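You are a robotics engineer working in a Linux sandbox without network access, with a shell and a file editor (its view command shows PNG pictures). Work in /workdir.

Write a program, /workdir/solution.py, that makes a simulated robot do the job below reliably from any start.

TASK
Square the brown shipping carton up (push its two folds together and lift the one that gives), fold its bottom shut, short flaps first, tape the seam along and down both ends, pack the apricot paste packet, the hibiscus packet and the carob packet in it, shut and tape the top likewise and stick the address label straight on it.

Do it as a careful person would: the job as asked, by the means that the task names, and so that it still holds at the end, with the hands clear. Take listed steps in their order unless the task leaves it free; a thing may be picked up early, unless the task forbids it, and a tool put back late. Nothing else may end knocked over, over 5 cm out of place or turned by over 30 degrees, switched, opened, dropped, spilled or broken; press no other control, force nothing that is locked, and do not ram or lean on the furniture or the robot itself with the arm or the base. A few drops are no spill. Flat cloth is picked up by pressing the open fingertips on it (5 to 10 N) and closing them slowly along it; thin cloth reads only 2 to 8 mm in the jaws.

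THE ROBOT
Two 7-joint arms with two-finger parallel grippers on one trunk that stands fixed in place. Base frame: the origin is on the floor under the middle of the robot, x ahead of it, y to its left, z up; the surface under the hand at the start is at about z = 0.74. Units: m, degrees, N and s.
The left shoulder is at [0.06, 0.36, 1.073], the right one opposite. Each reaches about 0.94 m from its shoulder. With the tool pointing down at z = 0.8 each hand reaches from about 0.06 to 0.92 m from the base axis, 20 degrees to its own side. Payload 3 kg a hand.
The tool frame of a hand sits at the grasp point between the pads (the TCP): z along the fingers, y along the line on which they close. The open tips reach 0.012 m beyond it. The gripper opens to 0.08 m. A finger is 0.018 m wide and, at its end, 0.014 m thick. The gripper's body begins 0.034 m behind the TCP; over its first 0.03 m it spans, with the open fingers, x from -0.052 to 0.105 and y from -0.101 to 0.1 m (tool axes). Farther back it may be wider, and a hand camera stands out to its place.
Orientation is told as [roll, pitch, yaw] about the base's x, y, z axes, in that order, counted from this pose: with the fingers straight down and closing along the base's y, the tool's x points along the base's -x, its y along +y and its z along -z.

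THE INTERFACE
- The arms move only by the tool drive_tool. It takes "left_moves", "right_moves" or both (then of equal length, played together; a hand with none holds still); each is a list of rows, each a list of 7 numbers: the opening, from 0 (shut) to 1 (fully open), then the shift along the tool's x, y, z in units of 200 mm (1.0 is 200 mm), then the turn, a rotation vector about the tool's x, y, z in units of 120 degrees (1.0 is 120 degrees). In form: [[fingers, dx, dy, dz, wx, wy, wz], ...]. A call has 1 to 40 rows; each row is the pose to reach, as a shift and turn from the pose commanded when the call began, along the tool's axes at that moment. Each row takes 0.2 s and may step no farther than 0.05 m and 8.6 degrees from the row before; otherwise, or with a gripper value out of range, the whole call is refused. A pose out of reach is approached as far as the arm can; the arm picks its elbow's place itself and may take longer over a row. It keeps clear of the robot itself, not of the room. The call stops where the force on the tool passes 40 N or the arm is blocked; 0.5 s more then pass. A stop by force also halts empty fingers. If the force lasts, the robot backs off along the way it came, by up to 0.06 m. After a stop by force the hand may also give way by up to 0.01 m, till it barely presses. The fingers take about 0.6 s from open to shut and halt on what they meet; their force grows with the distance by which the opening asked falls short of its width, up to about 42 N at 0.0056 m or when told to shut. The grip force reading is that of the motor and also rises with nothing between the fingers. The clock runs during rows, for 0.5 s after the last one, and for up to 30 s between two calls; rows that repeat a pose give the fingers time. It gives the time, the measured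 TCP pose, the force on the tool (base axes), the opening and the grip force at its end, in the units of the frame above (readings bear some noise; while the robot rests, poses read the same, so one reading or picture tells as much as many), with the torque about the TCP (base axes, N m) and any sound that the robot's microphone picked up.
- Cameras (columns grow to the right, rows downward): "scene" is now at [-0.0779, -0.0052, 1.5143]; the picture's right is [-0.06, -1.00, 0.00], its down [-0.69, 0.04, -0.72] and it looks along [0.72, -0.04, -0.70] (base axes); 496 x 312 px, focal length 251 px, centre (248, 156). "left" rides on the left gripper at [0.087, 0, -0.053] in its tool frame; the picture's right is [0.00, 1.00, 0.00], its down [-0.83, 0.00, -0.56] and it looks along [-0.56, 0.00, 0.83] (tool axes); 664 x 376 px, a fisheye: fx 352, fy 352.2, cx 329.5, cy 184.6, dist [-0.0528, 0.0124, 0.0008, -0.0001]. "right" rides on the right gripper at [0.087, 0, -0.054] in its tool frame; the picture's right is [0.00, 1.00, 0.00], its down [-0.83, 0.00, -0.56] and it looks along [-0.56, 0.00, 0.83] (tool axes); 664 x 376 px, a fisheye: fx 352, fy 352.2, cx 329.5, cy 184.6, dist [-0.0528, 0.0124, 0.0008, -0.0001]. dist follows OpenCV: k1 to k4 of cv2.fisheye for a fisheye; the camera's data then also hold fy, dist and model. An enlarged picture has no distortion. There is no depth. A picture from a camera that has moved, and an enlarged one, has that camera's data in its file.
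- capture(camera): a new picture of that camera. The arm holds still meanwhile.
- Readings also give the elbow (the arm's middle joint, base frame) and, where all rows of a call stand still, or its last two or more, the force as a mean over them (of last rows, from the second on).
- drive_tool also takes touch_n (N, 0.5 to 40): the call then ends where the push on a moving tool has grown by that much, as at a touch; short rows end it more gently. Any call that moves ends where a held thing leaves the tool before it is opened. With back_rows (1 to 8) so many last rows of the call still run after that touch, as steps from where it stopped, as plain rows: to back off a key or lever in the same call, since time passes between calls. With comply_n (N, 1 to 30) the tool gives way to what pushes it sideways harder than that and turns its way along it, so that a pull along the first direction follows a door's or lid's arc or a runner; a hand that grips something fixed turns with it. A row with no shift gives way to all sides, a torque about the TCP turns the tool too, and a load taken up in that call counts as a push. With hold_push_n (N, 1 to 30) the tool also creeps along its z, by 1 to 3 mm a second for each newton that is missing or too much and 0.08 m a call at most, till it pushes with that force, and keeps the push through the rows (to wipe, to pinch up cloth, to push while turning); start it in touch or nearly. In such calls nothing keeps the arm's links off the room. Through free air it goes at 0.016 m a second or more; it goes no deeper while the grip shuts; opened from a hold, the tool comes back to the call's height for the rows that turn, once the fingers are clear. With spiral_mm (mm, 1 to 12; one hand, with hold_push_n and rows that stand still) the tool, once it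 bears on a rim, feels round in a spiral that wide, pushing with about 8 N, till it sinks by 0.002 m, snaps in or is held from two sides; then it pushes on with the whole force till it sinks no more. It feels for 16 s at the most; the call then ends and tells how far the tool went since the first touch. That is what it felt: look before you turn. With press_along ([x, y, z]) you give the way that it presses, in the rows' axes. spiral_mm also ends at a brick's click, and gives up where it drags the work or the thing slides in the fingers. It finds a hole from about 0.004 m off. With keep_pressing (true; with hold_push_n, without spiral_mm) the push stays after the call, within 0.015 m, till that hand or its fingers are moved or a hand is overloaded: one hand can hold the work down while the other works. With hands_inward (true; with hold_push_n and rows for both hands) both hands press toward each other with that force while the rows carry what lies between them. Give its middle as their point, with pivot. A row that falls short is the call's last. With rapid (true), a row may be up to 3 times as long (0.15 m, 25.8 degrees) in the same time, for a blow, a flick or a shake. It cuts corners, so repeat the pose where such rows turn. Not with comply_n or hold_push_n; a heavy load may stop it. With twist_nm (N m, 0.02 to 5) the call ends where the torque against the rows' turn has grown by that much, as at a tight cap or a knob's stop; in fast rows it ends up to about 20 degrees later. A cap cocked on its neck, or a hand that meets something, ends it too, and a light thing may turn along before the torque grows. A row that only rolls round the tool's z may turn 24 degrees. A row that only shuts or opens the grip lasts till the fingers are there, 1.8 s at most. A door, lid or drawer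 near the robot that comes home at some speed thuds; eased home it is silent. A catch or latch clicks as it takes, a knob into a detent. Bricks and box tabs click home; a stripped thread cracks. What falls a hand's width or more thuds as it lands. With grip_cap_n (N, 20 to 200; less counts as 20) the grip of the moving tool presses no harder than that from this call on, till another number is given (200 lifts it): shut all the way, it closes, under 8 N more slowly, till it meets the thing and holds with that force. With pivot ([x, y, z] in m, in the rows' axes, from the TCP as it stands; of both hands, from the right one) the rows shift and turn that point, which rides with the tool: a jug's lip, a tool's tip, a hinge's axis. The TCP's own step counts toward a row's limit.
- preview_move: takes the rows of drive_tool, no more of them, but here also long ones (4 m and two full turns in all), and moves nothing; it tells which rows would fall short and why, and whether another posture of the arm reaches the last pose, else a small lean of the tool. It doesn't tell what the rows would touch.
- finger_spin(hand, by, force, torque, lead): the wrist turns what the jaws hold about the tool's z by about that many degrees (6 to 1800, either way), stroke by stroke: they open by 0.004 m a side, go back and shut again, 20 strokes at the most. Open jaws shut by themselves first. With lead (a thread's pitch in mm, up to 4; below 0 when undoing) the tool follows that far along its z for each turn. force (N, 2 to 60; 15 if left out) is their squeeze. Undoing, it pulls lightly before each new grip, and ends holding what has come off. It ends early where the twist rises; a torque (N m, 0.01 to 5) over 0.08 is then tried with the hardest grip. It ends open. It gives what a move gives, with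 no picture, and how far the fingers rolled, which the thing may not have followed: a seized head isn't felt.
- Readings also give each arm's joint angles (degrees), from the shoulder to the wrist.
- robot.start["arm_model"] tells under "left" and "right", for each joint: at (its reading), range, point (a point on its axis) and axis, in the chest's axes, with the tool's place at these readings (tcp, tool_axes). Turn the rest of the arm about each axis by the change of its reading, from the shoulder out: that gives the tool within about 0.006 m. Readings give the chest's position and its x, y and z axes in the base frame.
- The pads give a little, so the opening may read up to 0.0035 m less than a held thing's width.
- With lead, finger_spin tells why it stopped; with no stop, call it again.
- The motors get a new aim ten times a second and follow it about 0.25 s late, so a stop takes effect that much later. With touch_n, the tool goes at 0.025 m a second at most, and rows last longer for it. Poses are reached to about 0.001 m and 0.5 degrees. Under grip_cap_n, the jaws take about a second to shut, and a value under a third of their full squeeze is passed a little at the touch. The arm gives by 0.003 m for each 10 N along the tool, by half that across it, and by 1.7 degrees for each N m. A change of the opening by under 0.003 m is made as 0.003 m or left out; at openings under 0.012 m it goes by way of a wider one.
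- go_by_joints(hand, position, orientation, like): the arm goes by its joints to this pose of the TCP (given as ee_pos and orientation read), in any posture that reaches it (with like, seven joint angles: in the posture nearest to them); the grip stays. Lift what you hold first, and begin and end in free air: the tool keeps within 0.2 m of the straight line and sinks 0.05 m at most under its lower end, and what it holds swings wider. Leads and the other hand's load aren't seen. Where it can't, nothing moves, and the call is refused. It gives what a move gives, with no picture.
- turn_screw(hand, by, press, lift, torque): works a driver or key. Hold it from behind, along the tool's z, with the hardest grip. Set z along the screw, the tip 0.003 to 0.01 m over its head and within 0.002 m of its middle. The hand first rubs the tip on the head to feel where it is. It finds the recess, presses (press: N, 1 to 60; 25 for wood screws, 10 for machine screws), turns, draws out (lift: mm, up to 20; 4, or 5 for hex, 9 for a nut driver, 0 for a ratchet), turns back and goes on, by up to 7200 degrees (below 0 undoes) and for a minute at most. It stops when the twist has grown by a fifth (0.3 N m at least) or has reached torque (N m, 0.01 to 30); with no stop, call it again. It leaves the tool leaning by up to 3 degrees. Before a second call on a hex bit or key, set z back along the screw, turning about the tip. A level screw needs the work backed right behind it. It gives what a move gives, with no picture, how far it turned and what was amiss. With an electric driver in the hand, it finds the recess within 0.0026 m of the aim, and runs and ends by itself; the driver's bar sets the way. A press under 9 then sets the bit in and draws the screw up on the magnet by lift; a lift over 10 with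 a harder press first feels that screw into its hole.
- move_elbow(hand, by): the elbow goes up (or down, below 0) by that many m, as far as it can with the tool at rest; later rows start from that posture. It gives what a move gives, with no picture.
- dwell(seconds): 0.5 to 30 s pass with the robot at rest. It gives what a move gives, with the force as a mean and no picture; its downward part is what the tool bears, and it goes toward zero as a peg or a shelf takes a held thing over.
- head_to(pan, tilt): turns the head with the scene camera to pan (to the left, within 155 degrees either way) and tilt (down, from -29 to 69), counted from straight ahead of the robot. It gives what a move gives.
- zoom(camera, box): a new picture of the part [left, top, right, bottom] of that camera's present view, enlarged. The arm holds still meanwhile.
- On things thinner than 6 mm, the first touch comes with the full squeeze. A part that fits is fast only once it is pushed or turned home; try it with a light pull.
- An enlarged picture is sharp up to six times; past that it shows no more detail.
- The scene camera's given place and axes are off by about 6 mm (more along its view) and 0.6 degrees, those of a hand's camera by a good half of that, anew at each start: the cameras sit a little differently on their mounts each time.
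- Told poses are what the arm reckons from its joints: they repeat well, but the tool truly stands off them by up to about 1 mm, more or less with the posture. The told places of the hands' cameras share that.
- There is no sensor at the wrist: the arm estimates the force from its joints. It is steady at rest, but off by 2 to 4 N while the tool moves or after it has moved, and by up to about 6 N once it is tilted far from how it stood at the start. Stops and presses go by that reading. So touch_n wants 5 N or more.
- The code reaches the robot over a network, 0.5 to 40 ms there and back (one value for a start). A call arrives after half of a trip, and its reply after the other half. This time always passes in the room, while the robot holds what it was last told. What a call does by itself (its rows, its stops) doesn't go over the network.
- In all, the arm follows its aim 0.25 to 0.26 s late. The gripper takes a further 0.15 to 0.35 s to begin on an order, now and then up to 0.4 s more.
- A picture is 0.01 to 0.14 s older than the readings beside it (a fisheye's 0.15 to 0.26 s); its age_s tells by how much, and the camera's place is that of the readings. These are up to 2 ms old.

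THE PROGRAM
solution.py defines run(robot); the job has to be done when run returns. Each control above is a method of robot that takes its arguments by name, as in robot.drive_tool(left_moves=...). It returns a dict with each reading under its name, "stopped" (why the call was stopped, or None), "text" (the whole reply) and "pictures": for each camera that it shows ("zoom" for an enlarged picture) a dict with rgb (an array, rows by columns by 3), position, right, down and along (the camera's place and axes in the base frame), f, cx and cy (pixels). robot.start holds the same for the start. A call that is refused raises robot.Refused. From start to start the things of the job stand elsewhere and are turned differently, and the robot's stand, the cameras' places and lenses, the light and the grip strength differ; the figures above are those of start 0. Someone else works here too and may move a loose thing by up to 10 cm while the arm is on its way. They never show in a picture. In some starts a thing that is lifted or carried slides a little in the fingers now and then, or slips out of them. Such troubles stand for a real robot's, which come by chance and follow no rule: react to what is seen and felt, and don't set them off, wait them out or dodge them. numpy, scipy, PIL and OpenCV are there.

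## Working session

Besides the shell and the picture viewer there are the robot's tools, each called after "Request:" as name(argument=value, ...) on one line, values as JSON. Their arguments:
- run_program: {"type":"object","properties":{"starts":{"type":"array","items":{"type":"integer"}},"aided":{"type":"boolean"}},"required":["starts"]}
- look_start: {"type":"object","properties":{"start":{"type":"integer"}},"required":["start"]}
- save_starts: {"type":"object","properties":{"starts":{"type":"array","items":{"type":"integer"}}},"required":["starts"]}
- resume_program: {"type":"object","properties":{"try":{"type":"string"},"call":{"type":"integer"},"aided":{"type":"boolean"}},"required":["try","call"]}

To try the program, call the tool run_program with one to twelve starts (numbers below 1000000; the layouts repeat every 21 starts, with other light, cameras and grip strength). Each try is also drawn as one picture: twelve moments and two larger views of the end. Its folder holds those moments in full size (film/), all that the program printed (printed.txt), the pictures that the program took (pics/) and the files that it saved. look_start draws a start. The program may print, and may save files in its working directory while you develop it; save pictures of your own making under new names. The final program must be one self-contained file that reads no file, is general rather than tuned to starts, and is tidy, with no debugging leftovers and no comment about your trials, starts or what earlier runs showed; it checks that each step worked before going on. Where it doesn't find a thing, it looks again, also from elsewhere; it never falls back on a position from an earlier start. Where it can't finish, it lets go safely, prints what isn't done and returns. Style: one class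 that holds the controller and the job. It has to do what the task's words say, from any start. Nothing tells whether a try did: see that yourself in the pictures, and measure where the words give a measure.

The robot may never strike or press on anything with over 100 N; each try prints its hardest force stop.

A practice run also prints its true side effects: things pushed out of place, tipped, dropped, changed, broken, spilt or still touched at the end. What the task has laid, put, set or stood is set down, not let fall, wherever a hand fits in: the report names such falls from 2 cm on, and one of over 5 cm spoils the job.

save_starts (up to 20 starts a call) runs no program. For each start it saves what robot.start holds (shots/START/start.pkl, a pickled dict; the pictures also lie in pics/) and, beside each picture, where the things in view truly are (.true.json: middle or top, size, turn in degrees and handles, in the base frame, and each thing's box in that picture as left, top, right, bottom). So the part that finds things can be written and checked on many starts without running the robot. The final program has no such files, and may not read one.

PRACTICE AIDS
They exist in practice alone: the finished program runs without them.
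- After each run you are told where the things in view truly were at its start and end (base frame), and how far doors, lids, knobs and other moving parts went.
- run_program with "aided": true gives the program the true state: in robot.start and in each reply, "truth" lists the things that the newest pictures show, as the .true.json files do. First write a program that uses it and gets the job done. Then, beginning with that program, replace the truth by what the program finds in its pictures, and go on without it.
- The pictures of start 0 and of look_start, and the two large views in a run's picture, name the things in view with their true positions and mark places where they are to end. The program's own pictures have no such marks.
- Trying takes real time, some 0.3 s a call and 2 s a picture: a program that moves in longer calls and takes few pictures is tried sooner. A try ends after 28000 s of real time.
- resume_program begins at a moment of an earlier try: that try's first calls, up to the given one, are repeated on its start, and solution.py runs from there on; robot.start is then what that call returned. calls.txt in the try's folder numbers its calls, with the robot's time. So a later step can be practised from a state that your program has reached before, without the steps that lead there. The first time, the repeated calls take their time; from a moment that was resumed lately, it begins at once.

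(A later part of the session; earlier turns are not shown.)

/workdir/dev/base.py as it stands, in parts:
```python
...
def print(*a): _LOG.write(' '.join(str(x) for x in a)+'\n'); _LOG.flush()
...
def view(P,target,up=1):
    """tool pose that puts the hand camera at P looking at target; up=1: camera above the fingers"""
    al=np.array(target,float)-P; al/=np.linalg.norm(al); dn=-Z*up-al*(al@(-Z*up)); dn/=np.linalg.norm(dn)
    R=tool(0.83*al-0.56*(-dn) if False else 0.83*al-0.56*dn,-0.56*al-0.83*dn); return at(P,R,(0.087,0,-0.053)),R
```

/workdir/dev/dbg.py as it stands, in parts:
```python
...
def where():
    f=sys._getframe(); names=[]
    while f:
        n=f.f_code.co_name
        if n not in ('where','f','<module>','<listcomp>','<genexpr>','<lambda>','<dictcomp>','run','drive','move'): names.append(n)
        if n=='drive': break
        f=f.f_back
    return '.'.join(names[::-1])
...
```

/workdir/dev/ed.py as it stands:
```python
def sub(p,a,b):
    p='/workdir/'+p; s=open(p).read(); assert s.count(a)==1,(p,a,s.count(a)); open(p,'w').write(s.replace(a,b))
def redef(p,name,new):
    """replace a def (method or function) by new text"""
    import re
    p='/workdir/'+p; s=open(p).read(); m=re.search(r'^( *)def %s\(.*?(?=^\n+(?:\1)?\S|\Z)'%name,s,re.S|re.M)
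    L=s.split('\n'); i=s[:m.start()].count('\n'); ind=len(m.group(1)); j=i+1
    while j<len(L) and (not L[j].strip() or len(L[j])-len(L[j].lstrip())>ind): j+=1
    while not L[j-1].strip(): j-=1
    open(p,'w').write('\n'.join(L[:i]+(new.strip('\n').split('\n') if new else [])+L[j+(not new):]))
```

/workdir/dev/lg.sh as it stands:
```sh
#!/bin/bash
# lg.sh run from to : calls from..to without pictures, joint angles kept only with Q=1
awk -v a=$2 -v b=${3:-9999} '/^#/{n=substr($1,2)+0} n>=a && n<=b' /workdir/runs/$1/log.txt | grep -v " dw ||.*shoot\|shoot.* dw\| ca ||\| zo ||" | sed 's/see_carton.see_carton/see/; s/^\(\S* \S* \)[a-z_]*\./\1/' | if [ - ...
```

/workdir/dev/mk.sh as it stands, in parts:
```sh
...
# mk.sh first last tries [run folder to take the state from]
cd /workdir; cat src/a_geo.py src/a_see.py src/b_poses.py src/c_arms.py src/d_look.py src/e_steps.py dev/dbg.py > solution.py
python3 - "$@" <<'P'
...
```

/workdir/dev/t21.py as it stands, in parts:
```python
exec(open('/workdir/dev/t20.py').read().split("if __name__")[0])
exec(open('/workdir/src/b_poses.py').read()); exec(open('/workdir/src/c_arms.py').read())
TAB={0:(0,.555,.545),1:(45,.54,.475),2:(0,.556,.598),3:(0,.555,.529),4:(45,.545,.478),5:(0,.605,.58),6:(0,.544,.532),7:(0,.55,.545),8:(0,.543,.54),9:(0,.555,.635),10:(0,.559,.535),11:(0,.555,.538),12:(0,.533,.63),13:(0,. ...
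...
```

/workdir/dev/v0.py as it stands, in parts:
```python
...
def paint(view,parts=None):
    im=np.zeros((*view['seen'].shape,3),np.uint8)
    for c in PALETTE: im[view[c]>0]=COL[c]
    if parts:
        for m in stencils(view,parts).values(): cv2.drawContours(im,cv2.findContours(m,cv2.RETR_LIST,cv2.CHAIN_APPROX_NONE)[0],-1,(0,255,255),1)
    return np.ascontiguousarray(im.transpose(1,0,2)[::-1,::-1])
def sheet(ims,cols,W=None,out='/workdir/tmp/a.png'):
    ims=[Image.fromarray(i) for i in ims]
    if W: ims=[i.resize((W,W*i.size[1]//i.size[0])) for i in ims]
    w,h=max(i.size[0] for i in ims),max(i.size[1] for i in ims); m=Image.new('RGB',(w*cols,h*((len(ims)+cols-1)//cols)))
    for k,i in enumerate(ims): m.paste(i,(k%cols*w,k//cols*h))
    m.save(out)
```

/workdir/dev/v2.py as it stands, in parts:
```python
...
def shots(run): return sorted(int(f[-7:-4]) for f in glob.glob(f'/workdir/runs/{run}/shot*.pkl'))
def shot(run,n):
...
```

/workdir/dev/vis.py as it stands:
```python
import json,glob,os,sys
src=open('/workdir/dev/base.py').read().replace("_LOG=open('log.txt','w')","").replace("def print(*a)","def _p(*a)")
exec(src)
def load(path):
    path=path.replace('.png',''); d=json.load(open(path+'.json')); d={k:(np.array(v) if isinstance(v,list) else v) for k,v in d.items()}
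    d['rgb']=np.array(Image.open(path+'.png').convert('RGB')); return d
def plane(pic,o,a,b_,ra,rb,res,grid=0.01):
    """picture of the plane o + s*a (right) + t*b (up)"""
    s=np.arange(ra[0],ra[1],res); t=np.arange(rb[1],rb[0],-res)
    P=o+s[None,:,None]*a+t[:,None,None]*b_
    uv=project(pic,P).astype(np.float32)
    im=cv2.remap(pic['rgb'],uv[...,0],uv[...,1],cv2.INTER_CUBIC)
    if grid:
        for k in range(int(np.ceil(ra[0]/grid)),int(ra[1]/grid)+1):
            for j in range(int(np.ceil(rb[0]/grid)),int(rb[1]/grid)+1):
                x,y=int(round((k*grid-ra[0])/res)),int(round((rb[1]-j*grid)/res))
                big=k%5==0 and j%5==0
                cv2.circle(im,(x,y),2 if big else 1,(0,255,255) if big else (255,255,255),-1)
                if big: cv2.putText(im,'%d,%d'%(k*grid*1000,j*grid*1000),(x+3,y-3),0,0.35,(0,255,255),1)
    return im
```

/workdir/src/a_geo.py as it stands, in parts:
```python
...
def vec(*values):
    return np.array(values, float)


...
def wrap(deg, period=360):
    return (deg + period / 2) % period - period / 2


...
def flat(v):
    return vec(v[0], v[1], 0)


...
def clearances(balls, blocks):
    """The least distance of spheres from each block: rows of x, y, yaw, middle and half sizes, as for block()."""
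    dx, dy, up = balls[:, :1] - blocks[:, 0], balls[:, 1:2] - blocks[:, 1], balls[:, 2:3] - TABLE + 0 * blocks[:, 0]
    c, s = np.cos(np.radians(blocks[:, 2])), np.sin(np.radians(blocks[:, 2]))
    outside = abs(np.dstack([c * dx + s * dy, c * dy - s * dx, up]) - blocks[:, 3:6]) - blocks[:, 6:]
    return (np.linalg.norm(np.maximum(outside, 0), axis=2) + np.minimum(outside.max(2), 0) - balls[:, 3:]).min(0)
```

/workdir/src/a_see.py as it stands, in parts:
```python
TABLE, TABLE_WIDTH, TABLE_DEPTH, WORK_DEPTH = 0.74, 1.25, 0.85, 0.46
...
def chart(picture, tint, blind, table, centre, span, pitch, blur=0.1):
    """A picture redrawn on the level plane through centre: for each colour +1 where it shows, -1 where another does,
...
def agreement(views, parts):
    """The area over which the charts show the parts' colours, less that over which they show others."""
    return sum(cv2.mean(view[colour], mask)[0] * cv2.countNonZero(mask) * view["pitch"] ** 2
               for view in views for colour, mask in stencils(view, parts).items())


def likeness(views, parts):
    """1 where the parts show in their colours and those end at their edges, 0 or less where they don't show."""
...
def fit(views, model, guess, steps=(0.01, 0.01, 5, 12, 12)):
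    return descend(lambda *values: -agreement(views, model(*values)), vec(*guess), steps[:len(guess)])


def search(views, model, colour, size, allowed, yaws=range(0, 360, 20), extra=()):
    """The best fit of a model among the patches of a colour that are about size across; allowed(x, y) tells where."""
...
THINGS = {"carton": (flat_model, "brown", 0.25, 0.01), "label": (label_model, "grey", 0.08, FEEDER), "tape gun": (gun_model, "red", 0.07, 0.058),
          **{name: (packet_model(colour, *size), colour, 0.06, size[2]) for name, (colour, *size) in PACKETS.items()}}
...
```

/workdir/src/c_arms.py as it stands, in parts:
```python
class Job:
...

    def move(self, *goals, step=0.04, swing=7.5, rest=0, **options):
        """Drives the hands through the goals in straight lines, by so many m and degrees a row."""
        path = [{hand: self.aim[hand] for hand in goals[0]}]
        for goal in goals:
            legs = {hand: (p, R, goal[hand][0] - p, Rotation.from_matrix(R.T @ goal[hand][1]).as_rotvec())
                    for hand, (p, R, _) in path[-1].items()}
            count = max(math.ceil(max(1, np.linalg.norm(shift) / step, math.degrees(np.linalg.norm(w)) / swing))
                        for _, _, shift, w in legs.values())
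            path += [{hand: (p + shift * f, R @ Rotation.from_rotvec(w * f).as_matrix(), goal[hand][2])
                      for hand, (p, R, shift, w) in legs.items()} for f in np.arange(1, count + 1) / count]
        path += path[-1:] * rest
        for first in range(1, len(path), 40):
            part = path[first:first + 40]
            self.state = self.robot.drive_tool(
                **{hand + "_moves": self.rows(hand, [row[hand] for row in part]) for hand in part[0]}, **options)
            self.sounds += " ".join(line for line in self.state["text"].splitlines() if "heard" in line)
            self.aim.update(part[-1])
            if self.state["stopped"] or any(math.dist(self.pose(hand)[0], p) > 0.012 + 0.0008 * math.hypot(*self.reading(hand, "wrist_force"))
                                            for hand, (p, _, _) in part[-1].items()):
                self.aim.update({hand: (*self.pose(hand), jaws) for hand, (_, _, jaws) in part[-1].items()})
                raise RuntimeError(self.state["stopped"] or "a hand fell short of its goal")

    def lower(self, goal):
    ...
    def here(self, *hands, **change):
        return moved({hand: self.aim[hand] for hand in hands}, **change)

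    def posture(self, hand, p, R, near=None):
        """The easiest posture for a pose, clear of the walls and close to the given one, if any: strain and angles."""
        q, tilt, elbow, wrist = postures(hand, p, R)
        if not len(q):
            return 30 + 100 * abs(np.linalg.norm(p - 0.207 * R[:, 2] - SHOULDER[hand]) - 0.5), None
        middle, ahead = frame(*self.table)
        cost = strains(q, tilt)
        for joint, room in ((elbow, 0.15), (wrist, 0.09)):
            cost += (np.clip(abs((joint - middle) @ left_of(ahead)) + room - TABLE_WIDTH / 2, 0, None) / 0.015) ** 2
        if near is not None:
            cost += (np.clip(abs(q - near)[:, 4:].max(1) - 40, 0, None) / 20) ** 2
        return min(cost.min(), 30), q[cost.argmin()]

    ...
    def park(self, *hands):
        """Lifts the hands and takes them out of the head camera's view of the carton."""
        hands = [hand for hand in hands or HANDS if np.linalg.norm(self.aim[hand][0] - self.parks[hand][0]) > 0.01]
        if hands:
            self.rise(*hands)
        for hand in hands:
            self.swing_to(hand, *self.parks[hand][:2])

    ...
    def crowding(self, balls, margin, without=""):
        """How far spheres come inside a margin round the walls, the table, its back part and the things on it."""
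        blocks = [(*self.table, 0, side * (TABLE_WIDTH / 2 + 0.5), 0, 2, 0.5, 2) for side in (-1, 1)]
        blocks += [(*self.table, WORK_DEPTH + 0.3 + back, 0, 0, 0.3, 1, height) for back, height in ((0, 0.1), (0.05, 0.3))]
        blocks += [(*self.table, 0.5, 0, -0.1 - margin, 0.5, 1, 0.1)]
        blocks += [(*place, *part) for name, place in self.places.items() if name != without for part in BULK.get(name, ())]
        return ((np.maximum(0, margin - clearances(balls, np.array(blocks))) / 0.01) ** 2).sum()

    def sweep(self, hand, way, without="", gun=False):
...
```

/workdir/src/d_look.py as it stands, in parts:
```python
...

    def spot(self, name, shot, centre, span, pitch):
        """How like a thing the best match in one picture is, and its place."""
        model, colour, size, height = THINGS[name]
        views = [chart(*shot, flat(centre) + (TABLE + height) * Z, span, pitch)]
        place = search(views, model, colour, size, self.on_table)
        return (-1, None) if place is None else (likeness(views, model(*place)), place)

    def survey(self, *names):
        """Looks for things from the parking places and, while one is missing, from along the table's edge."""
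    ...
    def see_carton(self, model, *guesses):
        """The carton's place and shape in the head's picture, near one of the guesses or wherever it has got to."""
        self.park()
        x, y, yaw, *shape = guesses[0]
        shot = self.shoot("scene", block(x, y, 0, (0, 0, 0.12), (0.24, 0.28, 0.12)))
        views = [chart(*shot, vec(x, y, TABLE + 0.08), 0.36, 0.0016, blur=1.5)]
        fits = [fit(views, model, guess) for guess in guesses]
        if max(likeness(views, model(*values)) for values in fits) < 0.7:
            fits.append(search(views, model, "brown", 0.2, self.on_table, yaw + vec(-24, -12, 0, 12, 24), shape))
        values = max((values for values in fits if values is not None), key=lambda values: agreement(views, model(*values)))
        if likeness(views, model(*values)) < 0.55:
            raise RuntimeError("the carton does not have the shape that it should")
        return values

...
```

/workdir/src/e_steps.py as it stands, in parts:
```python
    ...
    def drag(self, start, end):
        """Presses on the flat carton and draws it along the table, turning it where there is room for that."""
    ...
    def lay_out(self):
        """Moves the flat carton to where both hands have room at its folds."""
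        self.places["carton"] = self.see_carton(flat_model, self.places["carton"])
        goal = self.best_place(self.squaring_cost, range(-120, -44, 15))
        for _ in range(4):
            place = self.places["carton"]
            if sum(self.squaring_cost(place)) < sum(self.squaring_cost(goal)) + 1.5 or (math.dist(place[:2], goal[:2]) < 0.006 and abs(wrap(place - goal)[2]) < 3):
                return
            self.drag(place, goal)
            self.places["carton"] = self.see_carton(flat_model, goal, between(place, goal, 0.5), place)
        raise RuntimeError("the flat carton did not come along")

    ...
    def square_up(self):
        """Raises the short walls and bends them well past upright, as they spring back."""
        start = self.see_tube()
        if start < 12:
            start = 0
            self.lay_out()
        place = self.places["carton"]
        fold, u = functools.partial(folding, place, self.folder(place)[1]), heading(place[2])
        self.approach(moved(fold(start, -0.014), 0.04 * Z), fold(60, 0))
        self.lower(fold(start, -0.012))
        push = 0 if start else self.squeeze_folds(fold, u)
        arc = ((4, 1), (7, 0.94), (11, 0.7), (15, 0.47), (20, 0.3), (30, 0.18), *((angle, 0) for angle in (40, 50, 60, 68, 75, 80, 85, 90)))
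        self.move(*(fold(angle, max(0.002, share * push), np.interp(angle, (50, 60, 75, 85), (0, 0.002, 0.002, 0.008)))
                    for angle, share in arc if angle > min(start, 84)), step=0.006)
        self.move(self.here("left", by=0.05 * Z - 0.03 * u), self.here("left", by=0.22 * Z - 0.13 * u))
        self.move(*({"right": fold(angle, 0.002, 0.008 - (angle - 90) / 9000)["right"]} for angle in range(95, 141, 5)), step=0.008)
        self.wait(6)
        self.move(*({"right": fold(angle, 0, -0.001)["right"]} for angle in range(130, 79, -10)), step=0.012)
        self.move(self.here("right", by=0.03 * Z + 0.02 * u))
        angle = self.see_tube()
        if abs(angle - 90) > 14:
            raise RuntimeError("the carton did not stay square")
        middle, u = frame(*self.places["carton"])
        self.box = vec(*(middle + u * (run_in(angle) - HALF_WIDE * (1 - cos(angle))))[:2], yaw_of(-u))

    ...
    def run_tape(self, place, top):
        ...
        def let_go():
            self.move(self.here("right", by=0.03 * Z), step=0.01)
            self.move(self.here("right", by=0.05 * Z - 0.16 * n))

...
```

```bash
cd /workdir; echo S0; Q=1 dev/lg.sh 046_start0 96; echo S2; grep PLAN runs/046_start2/log.txt; dev/lg.sh 046_start2 40; echo S4;  grep PLAN runs/046_start4/log.txt; Q=1 dev/lg.sh 046_start4 52
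```

```text
S0
#96 t215 see_box.see.park.swing_to go | R[624 -161 1133] F[-0 0 -2] o56.1 q[12 8 2 99 18 76 -48] || bbf=50 fbf=50 ftf=2 lbf=89 lw=87 rbf=89 rw=87 C[725 -40 861] y26 t90
#97 t218 see_box.see.park.swing_to go | R[473 -288 1124] F[0 1 -1] o56.1 q[6 -25 4 136 2 68 9] || bbf=50 fbf=50 lbf=89 lw=87 rbf=89 C[725 -40 861] y26 t90
   SEE model [698 23] [25 101 49] err [4.6 -1.3 -0.9]
STEP 7 tape the bottom at call 98 t=218
#99 t220 take.reach_for.approach.swing_to go | L[687 279 1146] F[-1 0 -1] o55.7 q[14 10 -6 96 -3 70 -35] || bbf=50 fbf=50 lbf=89 lw=87 rbf=89 rw=87 C[725 -40 861] y26 t90
#100 t222 take.reach_for.approach.swing_to go | L[852 344 1070] F[0 -1 2] o55.7 q[5 44 -3 56 -9 71 -84] || bbf=50 fbf=50 lbf=89 lw=87 rbf=89 rw=87 C[725 -40 861] y26 t90
#101 t224 take.reach_for.approach dr | L[872 343 855] F[-0 -1 -1] o55.7 q[4 61 -3 58 -10 52 -80] || bbf=50 fbf=50 lbf=89 lw=87 rbf=89 rw=87 C[725 -40 861] y26 t90
   SPOT tape gun 0.54 [904 263 62] err [2 2 -27]
#104 t227 take.reach_for.approach.rise dr | L[852 343 1069] F[1 -0 -1] o55.7 q[4 44 -1 56 -10 71 -83] || bbf=50 fbf=50 lbf=89 lw=87 rbf=89 rw=87 C[725 -40 861] y26 t90
#105 t231 take.reach_for.approach.swing_to go | L[752 203 1070] F[0 1 -3] o55.7 q[10 44 2 52 6 97 74] || bbf=50 fbf=50 lbf=89 lw=87 rbf=89 rw=87 C[725 -40 861] y26 t90
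#106 t232 take.reach_for.approach dr | L[785 195 1018] F[2 1 1] o55.7 q[10 62 4 27 3 103 76] || bbf=50 fbf=50 lbf=89 rbf=89 rw=87 C[725 -40 861] y26 t90
   NOTE 106 ['left hand out of reach, approached as far as the arm can: row 2 (row 2: the arm is stretched; short by 0.011 m and 0.0 degrees)']
FAILED 7 RuntimeError('a hand fell short of its goal') | move:584 < approach:652 < reach_for:869 < take:1049 < tape:1084 < drive:1301
S2
   PLAN bench_cost [697 -37 89] [0.0 0.0 0.0 2.0]
   PLAN dock_cost [684 10 25] [0.3 0.1 0.3 0.2 0.3 0.5]
   PLAN squaring_cost [804 -52 -78] [0.6 0.0 5.9 1.1]
#40 t68 lay_out.see.park.swing_to go | R[657 -155 1132] F[2 -0 1] o79.9 ||  C[795 19 742] y-84 t0
#41 t70 lay_out.see.park.swing_to go | R[465 -251 1124] F[1 -1 1] o79.9 ||  C[795 19 742] y-84 t0
   SEE flat_model [804 -53] [276] err [2.0 -2.2 -0.2]
#43 t72 lay_out.drag.approach.swing_to go | R[661 -160 1136] F[-1 -1 0] o79.9 ||  C[795 19 742] y-84 t0
#44 t74 lay_out.drag.approach.swing_to go | R[808 -52 1070] F[2 1 -1] o79.9 || lw=2 C[795 19 742] y-84 t0
#45 t76 lay_out.drag.approach dr | R[808 -52 784] F[1 0 1] o79.9 || lw=2 C[795 19 742] y-84 t0
#46 t78 lay_out.drag dr | R[809 -52 767] F[-1 -3 13] o79.9 || lw=2 C[796 19 742] y-84 t0
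#47 t82 lay_out.drag dr | R[809 -50 767] F[-1 -0 10] o79.9 || lw=2 C[794 20 742] y-82 t0
#48 t84 lay_out.drag dr | R[808 -51 799] F[2 1 -1] o79.9 || lw=2 C[793 20 742] y-82 t0
#49 t86 lay_out.see.park.rise dr | R[806 -52 1070] F[3 -0 1] o79.9 || lw=2 C[793 20 742] y-82 t0
#50 t87 lay_out.see.park.swing_to go | R[659 -158 1133] F[2 0 1] o79.9 ||  C[793 20 742] y-82 t0
#51 t89 lay_out.see.park.swing_to go | R[466 -251 1123] F[3 0 1] o79.9 ||  C[793 20 742] y-82 t0
   SEE flat_model [805 -52] [278] err [2.3 -2.4 0.0]
#53 t92 lay_out.drag.approach.swing_to go | R[661 -160 1135] F[2 0 -1] o79.9 ||  C[793 20 742] y-82 t0
#54 t94 lay_out.drag.approach.swing_to go | R[807 -51 1070] F[1 -0 -0] o79.9 || lw=2 C[793 20 742] y-82 t0
#55 t97 lay_out.drag.approach dr | R[810 -50 784] F[2 -0 0] o79.9 || lw=2 C[793 20 742] y-82 t0
#56 t99 lay_out.drag dr | R[811 -50 767] F[1 -2 13] o79.9 || lw=2 C[794 20 742] y-82 t0
#57 t103 lay_out.drag dr | R[811 -49 767] F[3 -0 11] o79.9 || lw=2 C[793 20 742] y-81 t0
#58 t104 lay_out.drag dr | R[809 -51 799] F[2 0 -2] o79.9 || lw=2 C[791 20 742] y-81 t0
#59 t106 lay_out.see.park.rise dr | R[808 -52 1070] F[2 1 0] o79.9 || lw=2 C[791 20 742] y-81 t0
#60 t108 lay_out.see.park.swing_to go | R[659 -157 1135] F[1 2 0] o79.9 ||  C[791 20 742] y-81 t0
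#61 t110 lay_out.see.park.swing_to go | R[466 -252 1123] F[2 -1 0] o79.9 ||  C[791 20 742] y-81 t0
   SEE flat_model [805 -51] [-80] err [2.8 -1.8 0.7]
#63 t112 approach.swing_to go | L[644 219 1141] F[-1 -1 -2] o79.9 || lw=2 C[791 20 742] y-81 t0
#64 t114 approach.swing_to go | L[771 144 1070] F[-2 -0 -2] o79.9 || lw=2 C[791 20 742] y-81 t0
#65 t115 approach.swing_to go | R[653 -241 1143] F[-1 -1 0] o79.9 || lw=2 C[791 20 742] y-81 t0
#66 t117 approach.swing_to go | R[799 -253 1070] F[1 -2 0] o79.9 || lw=2 C[791 20 742] y-81 t0
#67 t120 approach dr | L[772 143 793] F[-1 2 -3] o55.9 | R[839 -247 800] F[0 -1 1] o55.9 || lw=2 C[791 20 742] y-81 t0
#68 t122 lower dr | L[774 142 764] F[-6 2 19] o57.0 | R[838 -244 762] F[2 2 5] o55.9 || lw=2 C[791 20 742] y-81 t0
#69 t124 lower dr | L[772 144 793] F[-0 -0 -0] o55.9 | R[839 -247 799] F[0 -1 1] o55.9 || lw=2 C[791 20 742] y-81 t0
FAILED 3 RuntimeError('a hand came down on something') | lower:592 < square_up:941 < drive:1301
S4
   PLAN bench_cost [626 330 83] [0.1 0.0 0.1 0.3]
   PLAN dock_cost [599 326 9] [1.9 0.8 1.1 2.6 0.1 0.3]
   PLAN squaring_cost [659 320 -134] [1.8 3.6 0.8 5.5]
#52 t111 lay_out.drag dr | L[658 320 796] F[-0 1 -1] o80.1 q[-7 34 11 115 -12 32 -122] || lw=2 rw=2 C[708 381 742] y-129 t0
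#53 t113 lay_out.see.park.rise dr | L[659 320 1071] F[-0 -1 0] o80.1 q[-12 9 16 107 -3 64 -128] || lw=2 rw=2 C[708 381 742] y-129 t0
#54 t117 lay_out.see.park.swing_to go | L[404 601 1123] F[0 0 -2] o80.1 q[-30 -24 -4 136 -2 69 12] ||  C[708 381 742] y-129 t0
   SEE flat_model [663 321] [-129] err [-1.4 -5.3 0.2]
#56 t120 approach.swing_to go | L[612 583 1139] F[1 1 -1] o80.1 q[-18 6 -4 101 -1 73 -63] || lw=2 C[708 381 742] y-129 t0
#57 t122 approach.swing_to go | L[787 475 1070] F[0 1 -0] o80.1 q[-10 37 1 65 -1 78 -138] || lw=2 C[708 381 742] y-129 t0
#58 t124 approach.swing_to go | R[537 166 1070] F[0 -1 0] o80.1 q[43 25 6 87 -2 61 -2] || lw=2 rw=2 C[708 381 742] y-129 t0
#59 t126 approach dr | L[787 477 792] F[-1 0 -2] o55.9 q[-10 54 1 77 -1 49 -137] | R[536 166 798] F[1 0 -1] o55.9 q[45 46 3 94 -3 32 -2] || lw=2 rw=2 C[708 381 742] y-129 t0
#60 t128 lower dr | L[785 475 753] F[1 -1 2] o55.9 q[-10 59 1 75 -1 46 -137] | R[538 167 758] F[1 -1 0] o55.9 q[45 51 3 92 -3 29 -2] || lw=2 rw=2 C[708 381 742] y-129 t0
#61 t130 squeeze_folds dr | L[777 467 756] F[10 12 -0] o55.9 q[-9 56 1 80 -2 43 -136] | R[547 179 755] F[-11 -13 1] o56.1 q[45 54 3 86 -3 33 -2] || lw=2 rw=2 C[705 379 743] y-128 t1
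#62 t131 squeeze_folds dr | L[776 468 760] F[19 25 2] o55.9 q[-9 55 0 81 -2 43 -135] | R[548 179 753] F[-21 -24 2] o56.1 q[45 55 4 85 -3 34 -2] || lw=2 rw=2 C[705 380 745] y-128 t2
#63 t139 square_up dr | L[742 421 755] F[3 2 -2] o55.9 q[-16 60 10 71 7 67 -142] | R[593 235 890] F[-0 -3 5] o55.9 q[45 48 4 78 -4 34 -2] || lw=106 rw=106 C[645 302 746] y-129 t2
#64 t140 square_up dr | L[744 423 755] F[2 2 -3] o55.9 q[-16 61 10 70 7 67 -142] | R[596 239 889] F[-1 -3 2] o55.9 q[44 49 5 78 -3 33 -2] || lw=108 rw=108 C[645 301 746] y-129 t2
#65 t142 square_up dr | L[791 483 886] F[1 1 -1] o55.9 q[-16 73 11 28 4 98 -140] || lw=106 rw=106 C[645 301 742] y-129 t0
   NOTE 65 ['left hand out of reach, approached as far as the arm can: row 5 (row 5: the arm is stretched; short by 0.025 m and 0.0 degrees)']
FAILED 3 RuntimeError('a hand fell short of its goal') | move:584 < square_up:946 < drive:1301
```

```bash
cd /workdir; cat dev/v2.py dev/t27.py; grep "SPOT tape" runs/046_start0/log.txt; ls runs/046_start0/pics | tail -5
```

```text
exec(open('/workdir/dev/v0.py').read())
def shots(run): return sorted(int(f[-7:-4]) for f in glob.glob(f'/workdir/runs/{run}/shot*.pkl'))
def shot(run,n):
    d=pickle.load(open(f'/workdir/runs/{run}/shot{n:03d}.pkl','rb'))
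    ps=sorted(glob.glob(f'/workdir/runs/{run}/pics/*.png')); ps=ps[-len(shots(run)):]; pic=load(ps[shots(run).index(n)])
    if d['camera']=='scene':
        R,t=d['skew'] if len(d['skew'])==2 else (np.eye(3),d['skew'])
        for k in ('position','right','down','along'): pic[k]=R@pic[k]
        pic['position']=pic['position']+t
    return (pic,d['tint'],d['blind'],d['table']),d
# t27 run:shot:model:guess ...   shows the zoom and the fit
exec(open('/workdir/dev/v2.py').read())
ims=[]
for a in sys.argv[1:]:
    run,n,m,g=a.split(':'); n=int(n); n=shots(run)[n] if n<0 else n; s,d=shot(run,n); g=vec(*map(float,g.split(',')))
    model={'flat':flat_model,'tube':tube_model,'box':box_model(d['rim']),'low':box_model(TABLE+WALL+BOARD)}[m]
    v=[chart(*s,vec(*g[:2],TABLE+0.08),0.36,0.0016,1.5)]; p=fit(v,model,g); print(run,n,p,'like %.2f'%likeness(v,model(*p)))
    ims+=[np.array(Image.fromarray(s[0]['rgb']).resize((560,450))),paint(v[0],model(*p))]
sheet(ims,4)
   SPOT tape gun 0.51 [899 252 270] err None
   SPOT tape gun 0.17 [894 251 266] err None
   SPOT tape gun 0.44 [904 258 267] err None
   SPOT tape gun 0.54 [904 263 62] err [2 2 -27]
107_zoom.png
122_zoom.json
122_zoom.png
128_left.json
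128_left.png
```

View /workdir/runs/046_start2/film.png

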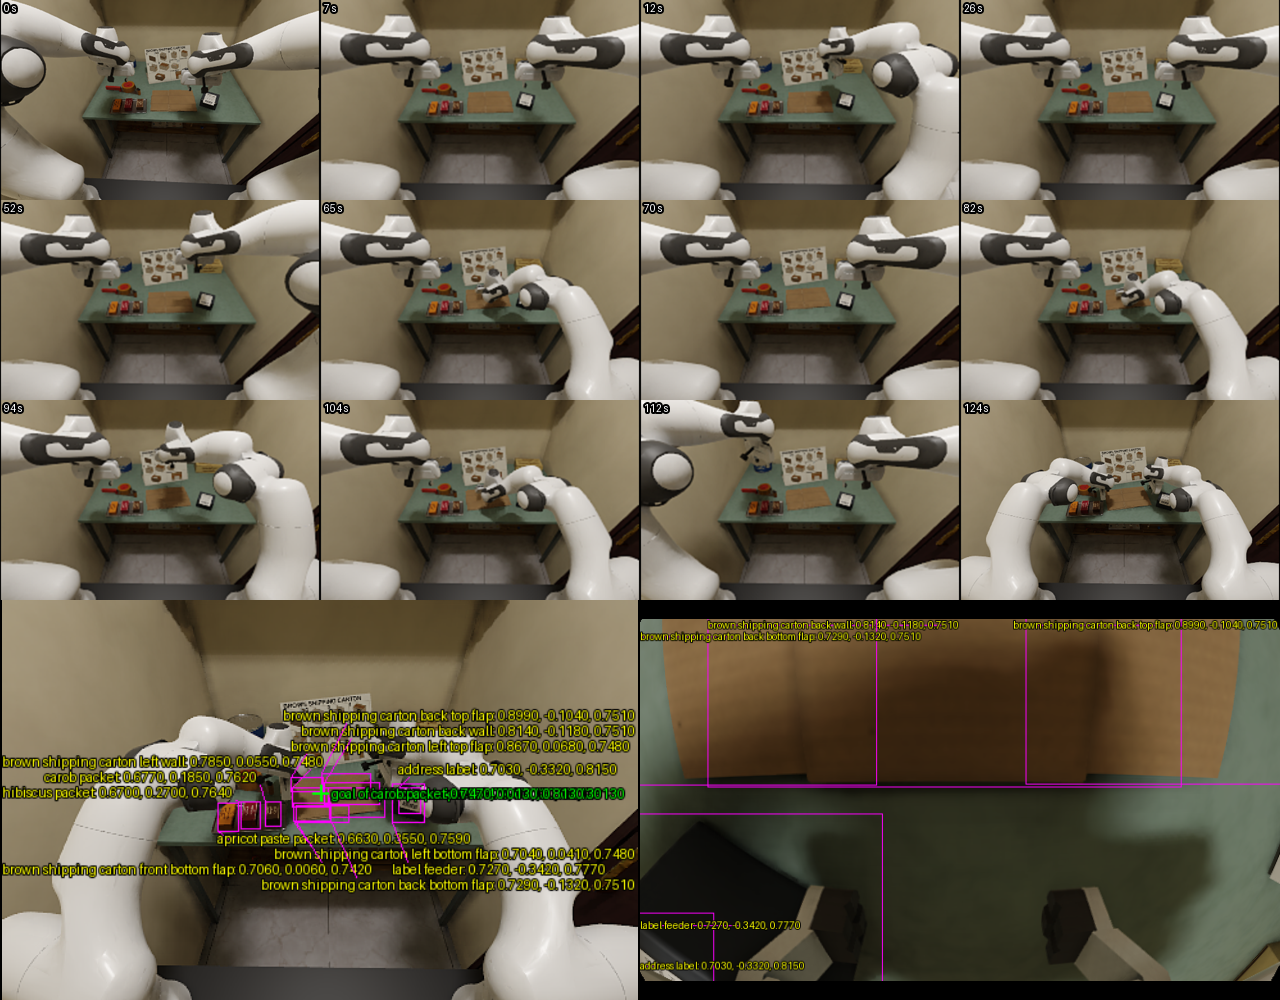

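```bash
cd /workdir; cat dev/v0.py | head -40; cat > dev/t32.py <<'P'
# t32 run:shot:name ... shows picture and spot fit
exec(open('/workdir/dev/v2.py').read())
ims=[]
for a in sys.argv[1:]:
    run,n,name=a.split(':'); n=int(n); n=shots(run)[n] if n<0 else n; s,d=shot(run,n); name=[k for k in THINGS if k.startswith(name)][0]
    model,colour,size,height=THINGS[name]; g=d['places'][name]
    v=[chart(*s,flat(g)+(TABLE+height)*Z,0.22,0.0012)]; p=search(v,model,colour,size,lambda x,y:True); p2=fit(v,model,g)
    print(run,n,g,p,'like %.2f %.4f'%(likeness(v,model(*p)),agreement(v,model(*p))),p2,'like %.2f %.4f'%(likeness(v,model(*p2)),agreement(v,model(*p2))))
    ims+=[s[0]['rgb'],paint(v[0],model(*p2))]
sheet(ims,2)
P
python3 dev/t32.py 046_start0:-1:tape
```

```text
import json,glob,os,sys,pickle,time
from PIL import Image
exec(open('/workdir/src/a_geo.py').read())
np.set_printoptions(precision=3,suppress=True,linewidth=200)
def load(path):
    path=path.replace('.png',''); d=json.load(open(path+'.json')); d={k:(np.array(v) if isinstance(v,list) else v) for k,v in d.items()}
    d['rgb']=np.array(Image.open(path+'.png').convert('RGB')); return d
def things(path):
    d=json.load(open(path+'.true.json')); d=d if isinstance(d,list) else d['things']
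    return {t['name'].replace('brown shipping carton','C').strip():t for t in d}
STARTS=sorted(int(s) for s in os.listdir('/workdir/shots'))
def alltruth(s):
    T={}
    for c in ('scene','left','right'): T.update(things(f'/workdir/shots/{s}/pics/000_{c}'))
    return T
def project(pic,P):
    d=np.asarray(P,float)-pic['position']; x,y,z=d@pic['right'],d@pic['down'],d@pic['along']
    if pic.get('model')=='fisheye':
        r=np.hypot(x,y)+1e-12; t=np.arctan2(r,z); k=pic['dist']; td=t*(1+k[0]*t**2+k[1]*t**4+k[2]*t**6+k[3]*t**8)
        return np.stack([pic['cx']+pic['f']*td*x/r,pic['cy']+pic['fy']*td*y/r],-1)
    return np.stack([pic['cx']+pic['f']*x/z,pic['cy']+pic['f']*y/z],-1)
exec(open('/workdir/src/a_see.py').read())
COL={'table':(0,160,0),'grey':(128,128,128),'white':(255,255,255),'dark':(40,40,90),'brown':(170,120,70),'orange':(255,150,0),'red':(220,0,0)}
def paint(view,parts=None):
    im=np.zeros((*view['seen'].shape,3),np.uint8)
    for c in PALETTE: im[view[c]>0]=COL[c]
    if parts:
        for m in stencils(view,parts).values(): cv2.drawContours(im,cv2.findContours(m,cv2.RETR_LIST,cv2.CHAIN_APPROX_NONE)[0],-1,(0,255,255),1)
    return np.ascontiguousarray(im.transpose(1,0,2)[::-1,::-1])
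def sheet(ims,cols,W=None,out='/workdir/tmp/a.png'):
    ims=[Image.fromarray(i) for i in ims]
    if W: ims=[i.resize((W,W*i.size[1]//i.size[0])) for i in ims]
    w,h=max(i.size[0] for i in ims),max(i.size[1] for i in ims); m=Image.new('RGB',(w*cols,h*((len(ims)+cols-1)//cols)))
    for k,i in enumerate(ims): m.paste(i,(k%cols*w,k//cols*h))
    m.save(out)
046_start0 103 [  0.902   0.255 270.131] [ 0.904  0.263 62.406] like 0.54 0.0052 [  0.904   0.263 270.013] like 0.56 0.0066
```

View /workdir/tmp/a.png

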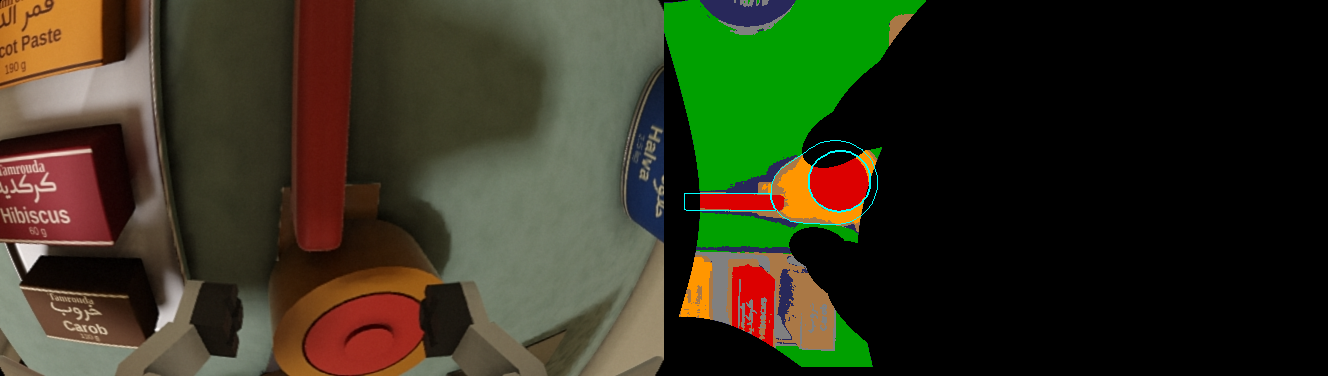

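```bash
cd /workdir; python3 - <<'P'
exec(open('dev/ed.py').read())
redef('src/a_see.py','search','''
def search(views, model, colour, size, allowed, yaws=range(0, 360, 10), extra=()):
    """Fits of a model to the likeliest patches of a colour that are about size across; allowed(x, y) tells where."""
    def turned(x, y, *_):
        return max(((x, y, yaw, *extra) for yaw in yaws), key=lambda seed: agreement(views, model(*seed)))

    pitch, corner = views[0]["pitch"], views[0]["corner"]
    patches = np.maximum(sum(view[colour] for view in views) / np.maximum(1, sum(view["seen"] for view in views)), 0)
    patches = cv2.GaussianBlur(patches, (0, 0), size / pitch / 3) - cv2.GaussianBlur(patches, (0, 0), size / pitch)
    rows, columns = np.nonzero((patches == cv2.dilate(patches, np.ones((9, 9)))) & (patches > 0.03))
    peaks = [corner[:2] + pitch * vec(columns[k], rows[k]) for k in np.argsort(-patches[rows, columns])]
    seeds = [turned(*peak) for peak in [peak for peak in peaks if allowed(*peak)][:8]]
    seeds.sort(key=lambda seed: -likeness(views, model(*seed)))
    return [fit(views, model, turned(*fit(views, model, seed))) for seed in seeds[:3]]
''')
redef('src/d_look.py','spot','''
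    def spot(self, name, shot, centre, span, pitch):
        """How like a thing the best match in one picture is, and its place."""
        model, colour, size, height = THINGS[name]
        views = [chart(*shot, flat(centre) + (TABLE + height) * Z, span, pitch)]
        fits = search(views, model, colour, size, self.on_table) + ([fit(views, model, self.places[name])] if name in self.places else [])
        return max(((likeness(views, model(*place)), place) for place in fits), key=lambda match: match[0], default=(-1, None))
''')
sub('src/d_look.py','''            fits.append(search(views, model, "brown", 0.2, self.on_table, yaw + vec(-24, -12, 0, 12, 24), shape))
        values = max((values for values in fits if values is not None), key=lambda values: agreement(views, model(*values)))
''','''            fits += search(views, model, "brown", 0.2, self.on_table, yaw + vec(-24, -12, 0, 12, 24), shape)
        values = max(fits, key=lambda values: agreement(views, model(*values)))
''')
sub('src/c_arms.py','''        return ((np.maximum(0, margin - clearances(balls, np.array(blocks))) / 0.01) ** 2).sum()
''','''        blocks = np.array(blocks)
        room = clearances(balls, blocks)
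        return ((np.maximum(0, margin - room) / 0.01) ** 2 + (np.maximum(0, 0.005 - room) / 0.003) ** 2 * (blocks[:, 5] == 0)).sum()
''')
sub('src/c_arms.py','''    def move(self, *goals, step=0.04, swing=7.5, rest=0, **options):
        """Drives the hands through the goals in straight lines, by so many m and degrees a row."""''',
'''    def move(self, *goals, step=0.04, swing=7.5, rest=0, exact=True, **options):
        """Drives the hands through the goals in straight lines, by so many m and degrees a row.

        Unless the move is exact, a goal out of reach is approached as far as the arm can."""''')
sub('src/c_arms.py','''                raise RuntimeError(self.state["stopped"] or "a hand fell short of its goal")
''','''                if exact or self.state["stopped"]:
                    raise RuntimeError(self.state["stopped"] or "a hand fell short of its goal")
''')
sub('src/c_arms.py','''    def posture(self''','''    def withdraw(self, hand, *shifts, step=0.04):
        self.move(*(self.here(hand, by=shift) for shift in shifts), step=step, exact=False)

    def posture(self''')
sub('src/e_steps.py','''self.move(self.here("left", by=0.05 * Z - 0.03 * u), self.here("left", by=0.22 * Z - 0.13 * u))''','''self.withdraw("left", 0.05 * Z - 0.03 * u, 0.2 * Z - 0.05 * u)
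        self.park("left")''')
sub('src/e_steps.py','''self.move(self.here("right", by=0.03 * Z + 0.02 * u))''','''self.withdraw("right", 0.03 * Z + 0.02 * u)''')
sub('src/e_steps.py','''            self.move(self.here("right", by=0.03 * Z), step=0.01)
            self.move(self.here("right", by=0.05 * Z - 0.16 * n))''','''            self.withdraw("right", 0.03 * Z, step=0.01)
            self.withdraw("right", 0.05 * Z - 0.16 * n)''')
sub('src/e_steps.py','''            self.drag(place, goal)
''','''            self.drag(place, goal + Z * np.clip(wrap(goal - place)[2], -4, 4))
''')
P
cat dev/t21.py; time python3 dev/t21.py 2 9 4
```

```text
exec(open('/workdir/dev/t20.py').read().split("if __name__")[0])
exec(open('/workdir/src/b_poses.py').read()); exec(open('/workdir/src/c_arms.py').read())
TAB={0:(0,.555,.545),1:(45,.54,.475),2:(0,.556,.598),3:(0,.555,.529),4:(45,.545,.478),5:(0,.605,.58),6:(0,.544,.532),7:(0,.55,.545),8:(0,.543,.54),9:(0,.555,.635),10:(0,.559,.535),11:(0,.555,.538),12:(0,.533,.63),13:(0,.538,.584),14:(0,.557,.632),15:(0,.555,.547),16:(45,.55,.475),17:(0,.563,.587),18:(0,.554,.641),19:(0,.555,.53),20:(0,.548,.521)}
class R0:
    def __init__(s,n): s.start=pickle.load(open(f'/workdir/shots/{n}/start.pkl','rb'))
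def setup(s):
    j=Job(R0(s)); a,F,L=TAB[s]; f=heading(a); j.table=vec(*(F*f+(L-0.625)*left_of(f))[:2],a); T=alltruth(s)
    for k in (s+21,s+42):
        if k in STARTS: T={**alltruth(k),**T}
    for n in THINGS:
        t=true_place(T,n)
        if t is None and n=='tape gun': t=vec(*((F+0.345)*f+(L-0.3)*left_of(f))[:2],a-90)
        if t is None and n=='label': t=vec(*((F+0.13)*f+(L-0.94)*left_of(f))[:2],a)
        if t is not None: j.places[n]=t
    a,b=j.places['apricot paste packet'],j.places['carob packet']; j.places['tray']=vec(*(a+b)[:2]/2,yaw_of(b-a))
    return j
if __name__=='__main__':
  for s in map(int,sys.argv[1:]):
    j=setup(s); t0=time.time(); j.bench=j.best_place(j.bench_cost,(90,105,75,120)); j.dock=j.best_place(j.dock_cost,(25,10,40)); sq=j.best_place(j.squaring_cost,range(-120,-44,15)); f=lambda p,c:'(%.3f %.3f %.0f)'%tuple(p)+'+'.join('%.0f'%x for x in c(p))
    print(s,'flat',f(j.places['carton'],j.squaring_cost),'->',f(sq,j.squaring_cost),j.folder(sq)[1],'B',f(j.bench,j.bench_cost),'D',f(j.dock,j.dock_cost),'%.0fs'%(time.time()-t0),flush=True)
2 flat (0.754 -0.067 -89)0+0+148+98 -> (0.698 -0.061 -126)1+9+6+31 -1 B (0.679 -0.036 105)0+0+0+2 D (0.683 0.010 24)0+0+0+0+0+2 14s
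9 flat (0.676 -0.056 -103)0+2+143+3 -> (0.704 -0.037 -126)1+4+3+1 -1 B (0.676 -0.026 93)0+0+0+0 D (0.683 0.044 23)0+0+0+0+0+1 14s
4 flat (0.611 0.386 -45)0+0+153+81 -> (0.655 0.329 -132)2+3+2+11 -1 B (0.624 0.334 83)0+0+0+0 D (0.594 0.329 8)2+1+1+2+0+0 13s
real	0m42.603s
user	0m42.229s
sys	0m0.198s
```

```bash
cd /workdir; cat dev/t30.py; cat dev/lay.py | head -30
```

```text
exec(open('/workdir/dev/t22.py').read().split("if __name__=='__main__':\n  j=setup(4)")[0])
def near(j,balls):
    out=[]
    for n,p in j.places.items():
        if n in BULK:
            c=clearances(balls,np.array([(*p,*b) for b in BULK[n]])).min()
            if c<0.02: out.append('%s %.0f'%(n[:5],1000*c))
    return out
def show2(j,tag,goal,gun=False):
    o=tag+':'
    for hand,(p,R,jw) in goal.items():
        st,q=j.posture(hand,p,R); balls=carried(PALM,p,R) if q is None else spheres(hand,q,jw)
        if gun and hand=='left': balls=np.vstack([balls,carried(GUN_IN_HAND,p,R)])
        o+=' %s %.1f+%.1f %s %s'%(hand[0],st,j.crowding(balls,0.015),None if q is None else q.round().astype(int),near(j,balls))
    print(o)
if __name__=='__main__':
  for s,place,bench in ((2,vec(0.805,-0.05,-78),vec(.701,-.035,90)),(9,vec(0.722,-0.007,-118),vec(.675,-.026,93)),(4,vec(0.641,0.345,-122),vec(.625,.317,92))):
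    j=setup(s); cam=j.folder(place)[1]; print(s,cam,{k:v.round(2).tolist() for k,v in j.places.items() if k in('label','tray','tape gun')})
    for a in (0,60,135): show2(j,'fold%d'%a,folding(place,cam,a,-0.01*(a==0)))
    middle,u=frame(*place); tube=vec(*(middle+0.01*u)[:2],place[2]+180); print('outline',near(j,outline(place,(HALF_FLAT,HALF_TUBE))),'front',((outline(place,(HALF_FLAT,HALF_TUBE))[:,:3]-j.table)@heading(j.table[2])).min())
    if s==4:
      for tilt in (35,50):
        for f in (0,.25,.5,.75,1): show2(j,'tumble%d %.2f'%(tilt,f),tumbling(tube,bench,TUBE_UP,tilt,f,0.015))
exec(open('/workdir/dev/vis.py').read())
S=300; tiles=[]
for n in range(21):
    T={}
    for c in ('scene','left','right'):
        for t in json.load(open('shots/%d/pics/000_%s.true.json'%(n,c)))['things']: T[t['name']]=t
    pic=load('shots/%d/pics/000_scene.png'%n)
    im=plane(pic,V(0,0,0.74),V(0,-1,0),V(1,0,0),(-0.95,0.7),(0.25,1.15),1/S*1.5,grid=0).copy()
    px=lambda p:(int((0.95-p[1])*S/1.5),int((1.15-p[0])*S/1.5))
    def rect(c,yaw,a,b,col):
        u=dirv(yaw); v=np.cross(Z,u); cv2.polylines(im,[np.array([px(V(*c)+i*a/2*u+j*b/2*v) for i,j in ((1,1),(1,-1),(-1,-1),(-1,1))])],True,col,1)
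    t=T['brown shipping carton']; rect(V(*t['centre'])+0.07*dirv(t['yaw']),t['yaw'],0.35,0.24,(255,255,0)); cv2.circle(im,px(V(*t['centre'])-0.1*dirv(t['yaw']+90)),2,(255,255,0),-1)
    for k in ('packet tray','label feeder','red tape gun'):
        if k in T: rect(T[k]['centre'],T[k]['yaw'],*T[k]['size'][:2],(0,255,255))
    cv2.line(im,px((0.56,0.3)),px((0.56,-0.3)),(255,0,0),1); cv2.circle(im,px((0.7,-0.08)),2,(255,0,0),-1)
    cv2.putText(im,str(n),(5,15),0,0.5,(255,255,255),2); tiles.append(im)
tiles+=[tiles[0]*0]*3
Image.fromarray(np.vstack([np.hstack(tiles[i:i+4]) for i in range(0,24,4)])).save('tmp/a.png')
```

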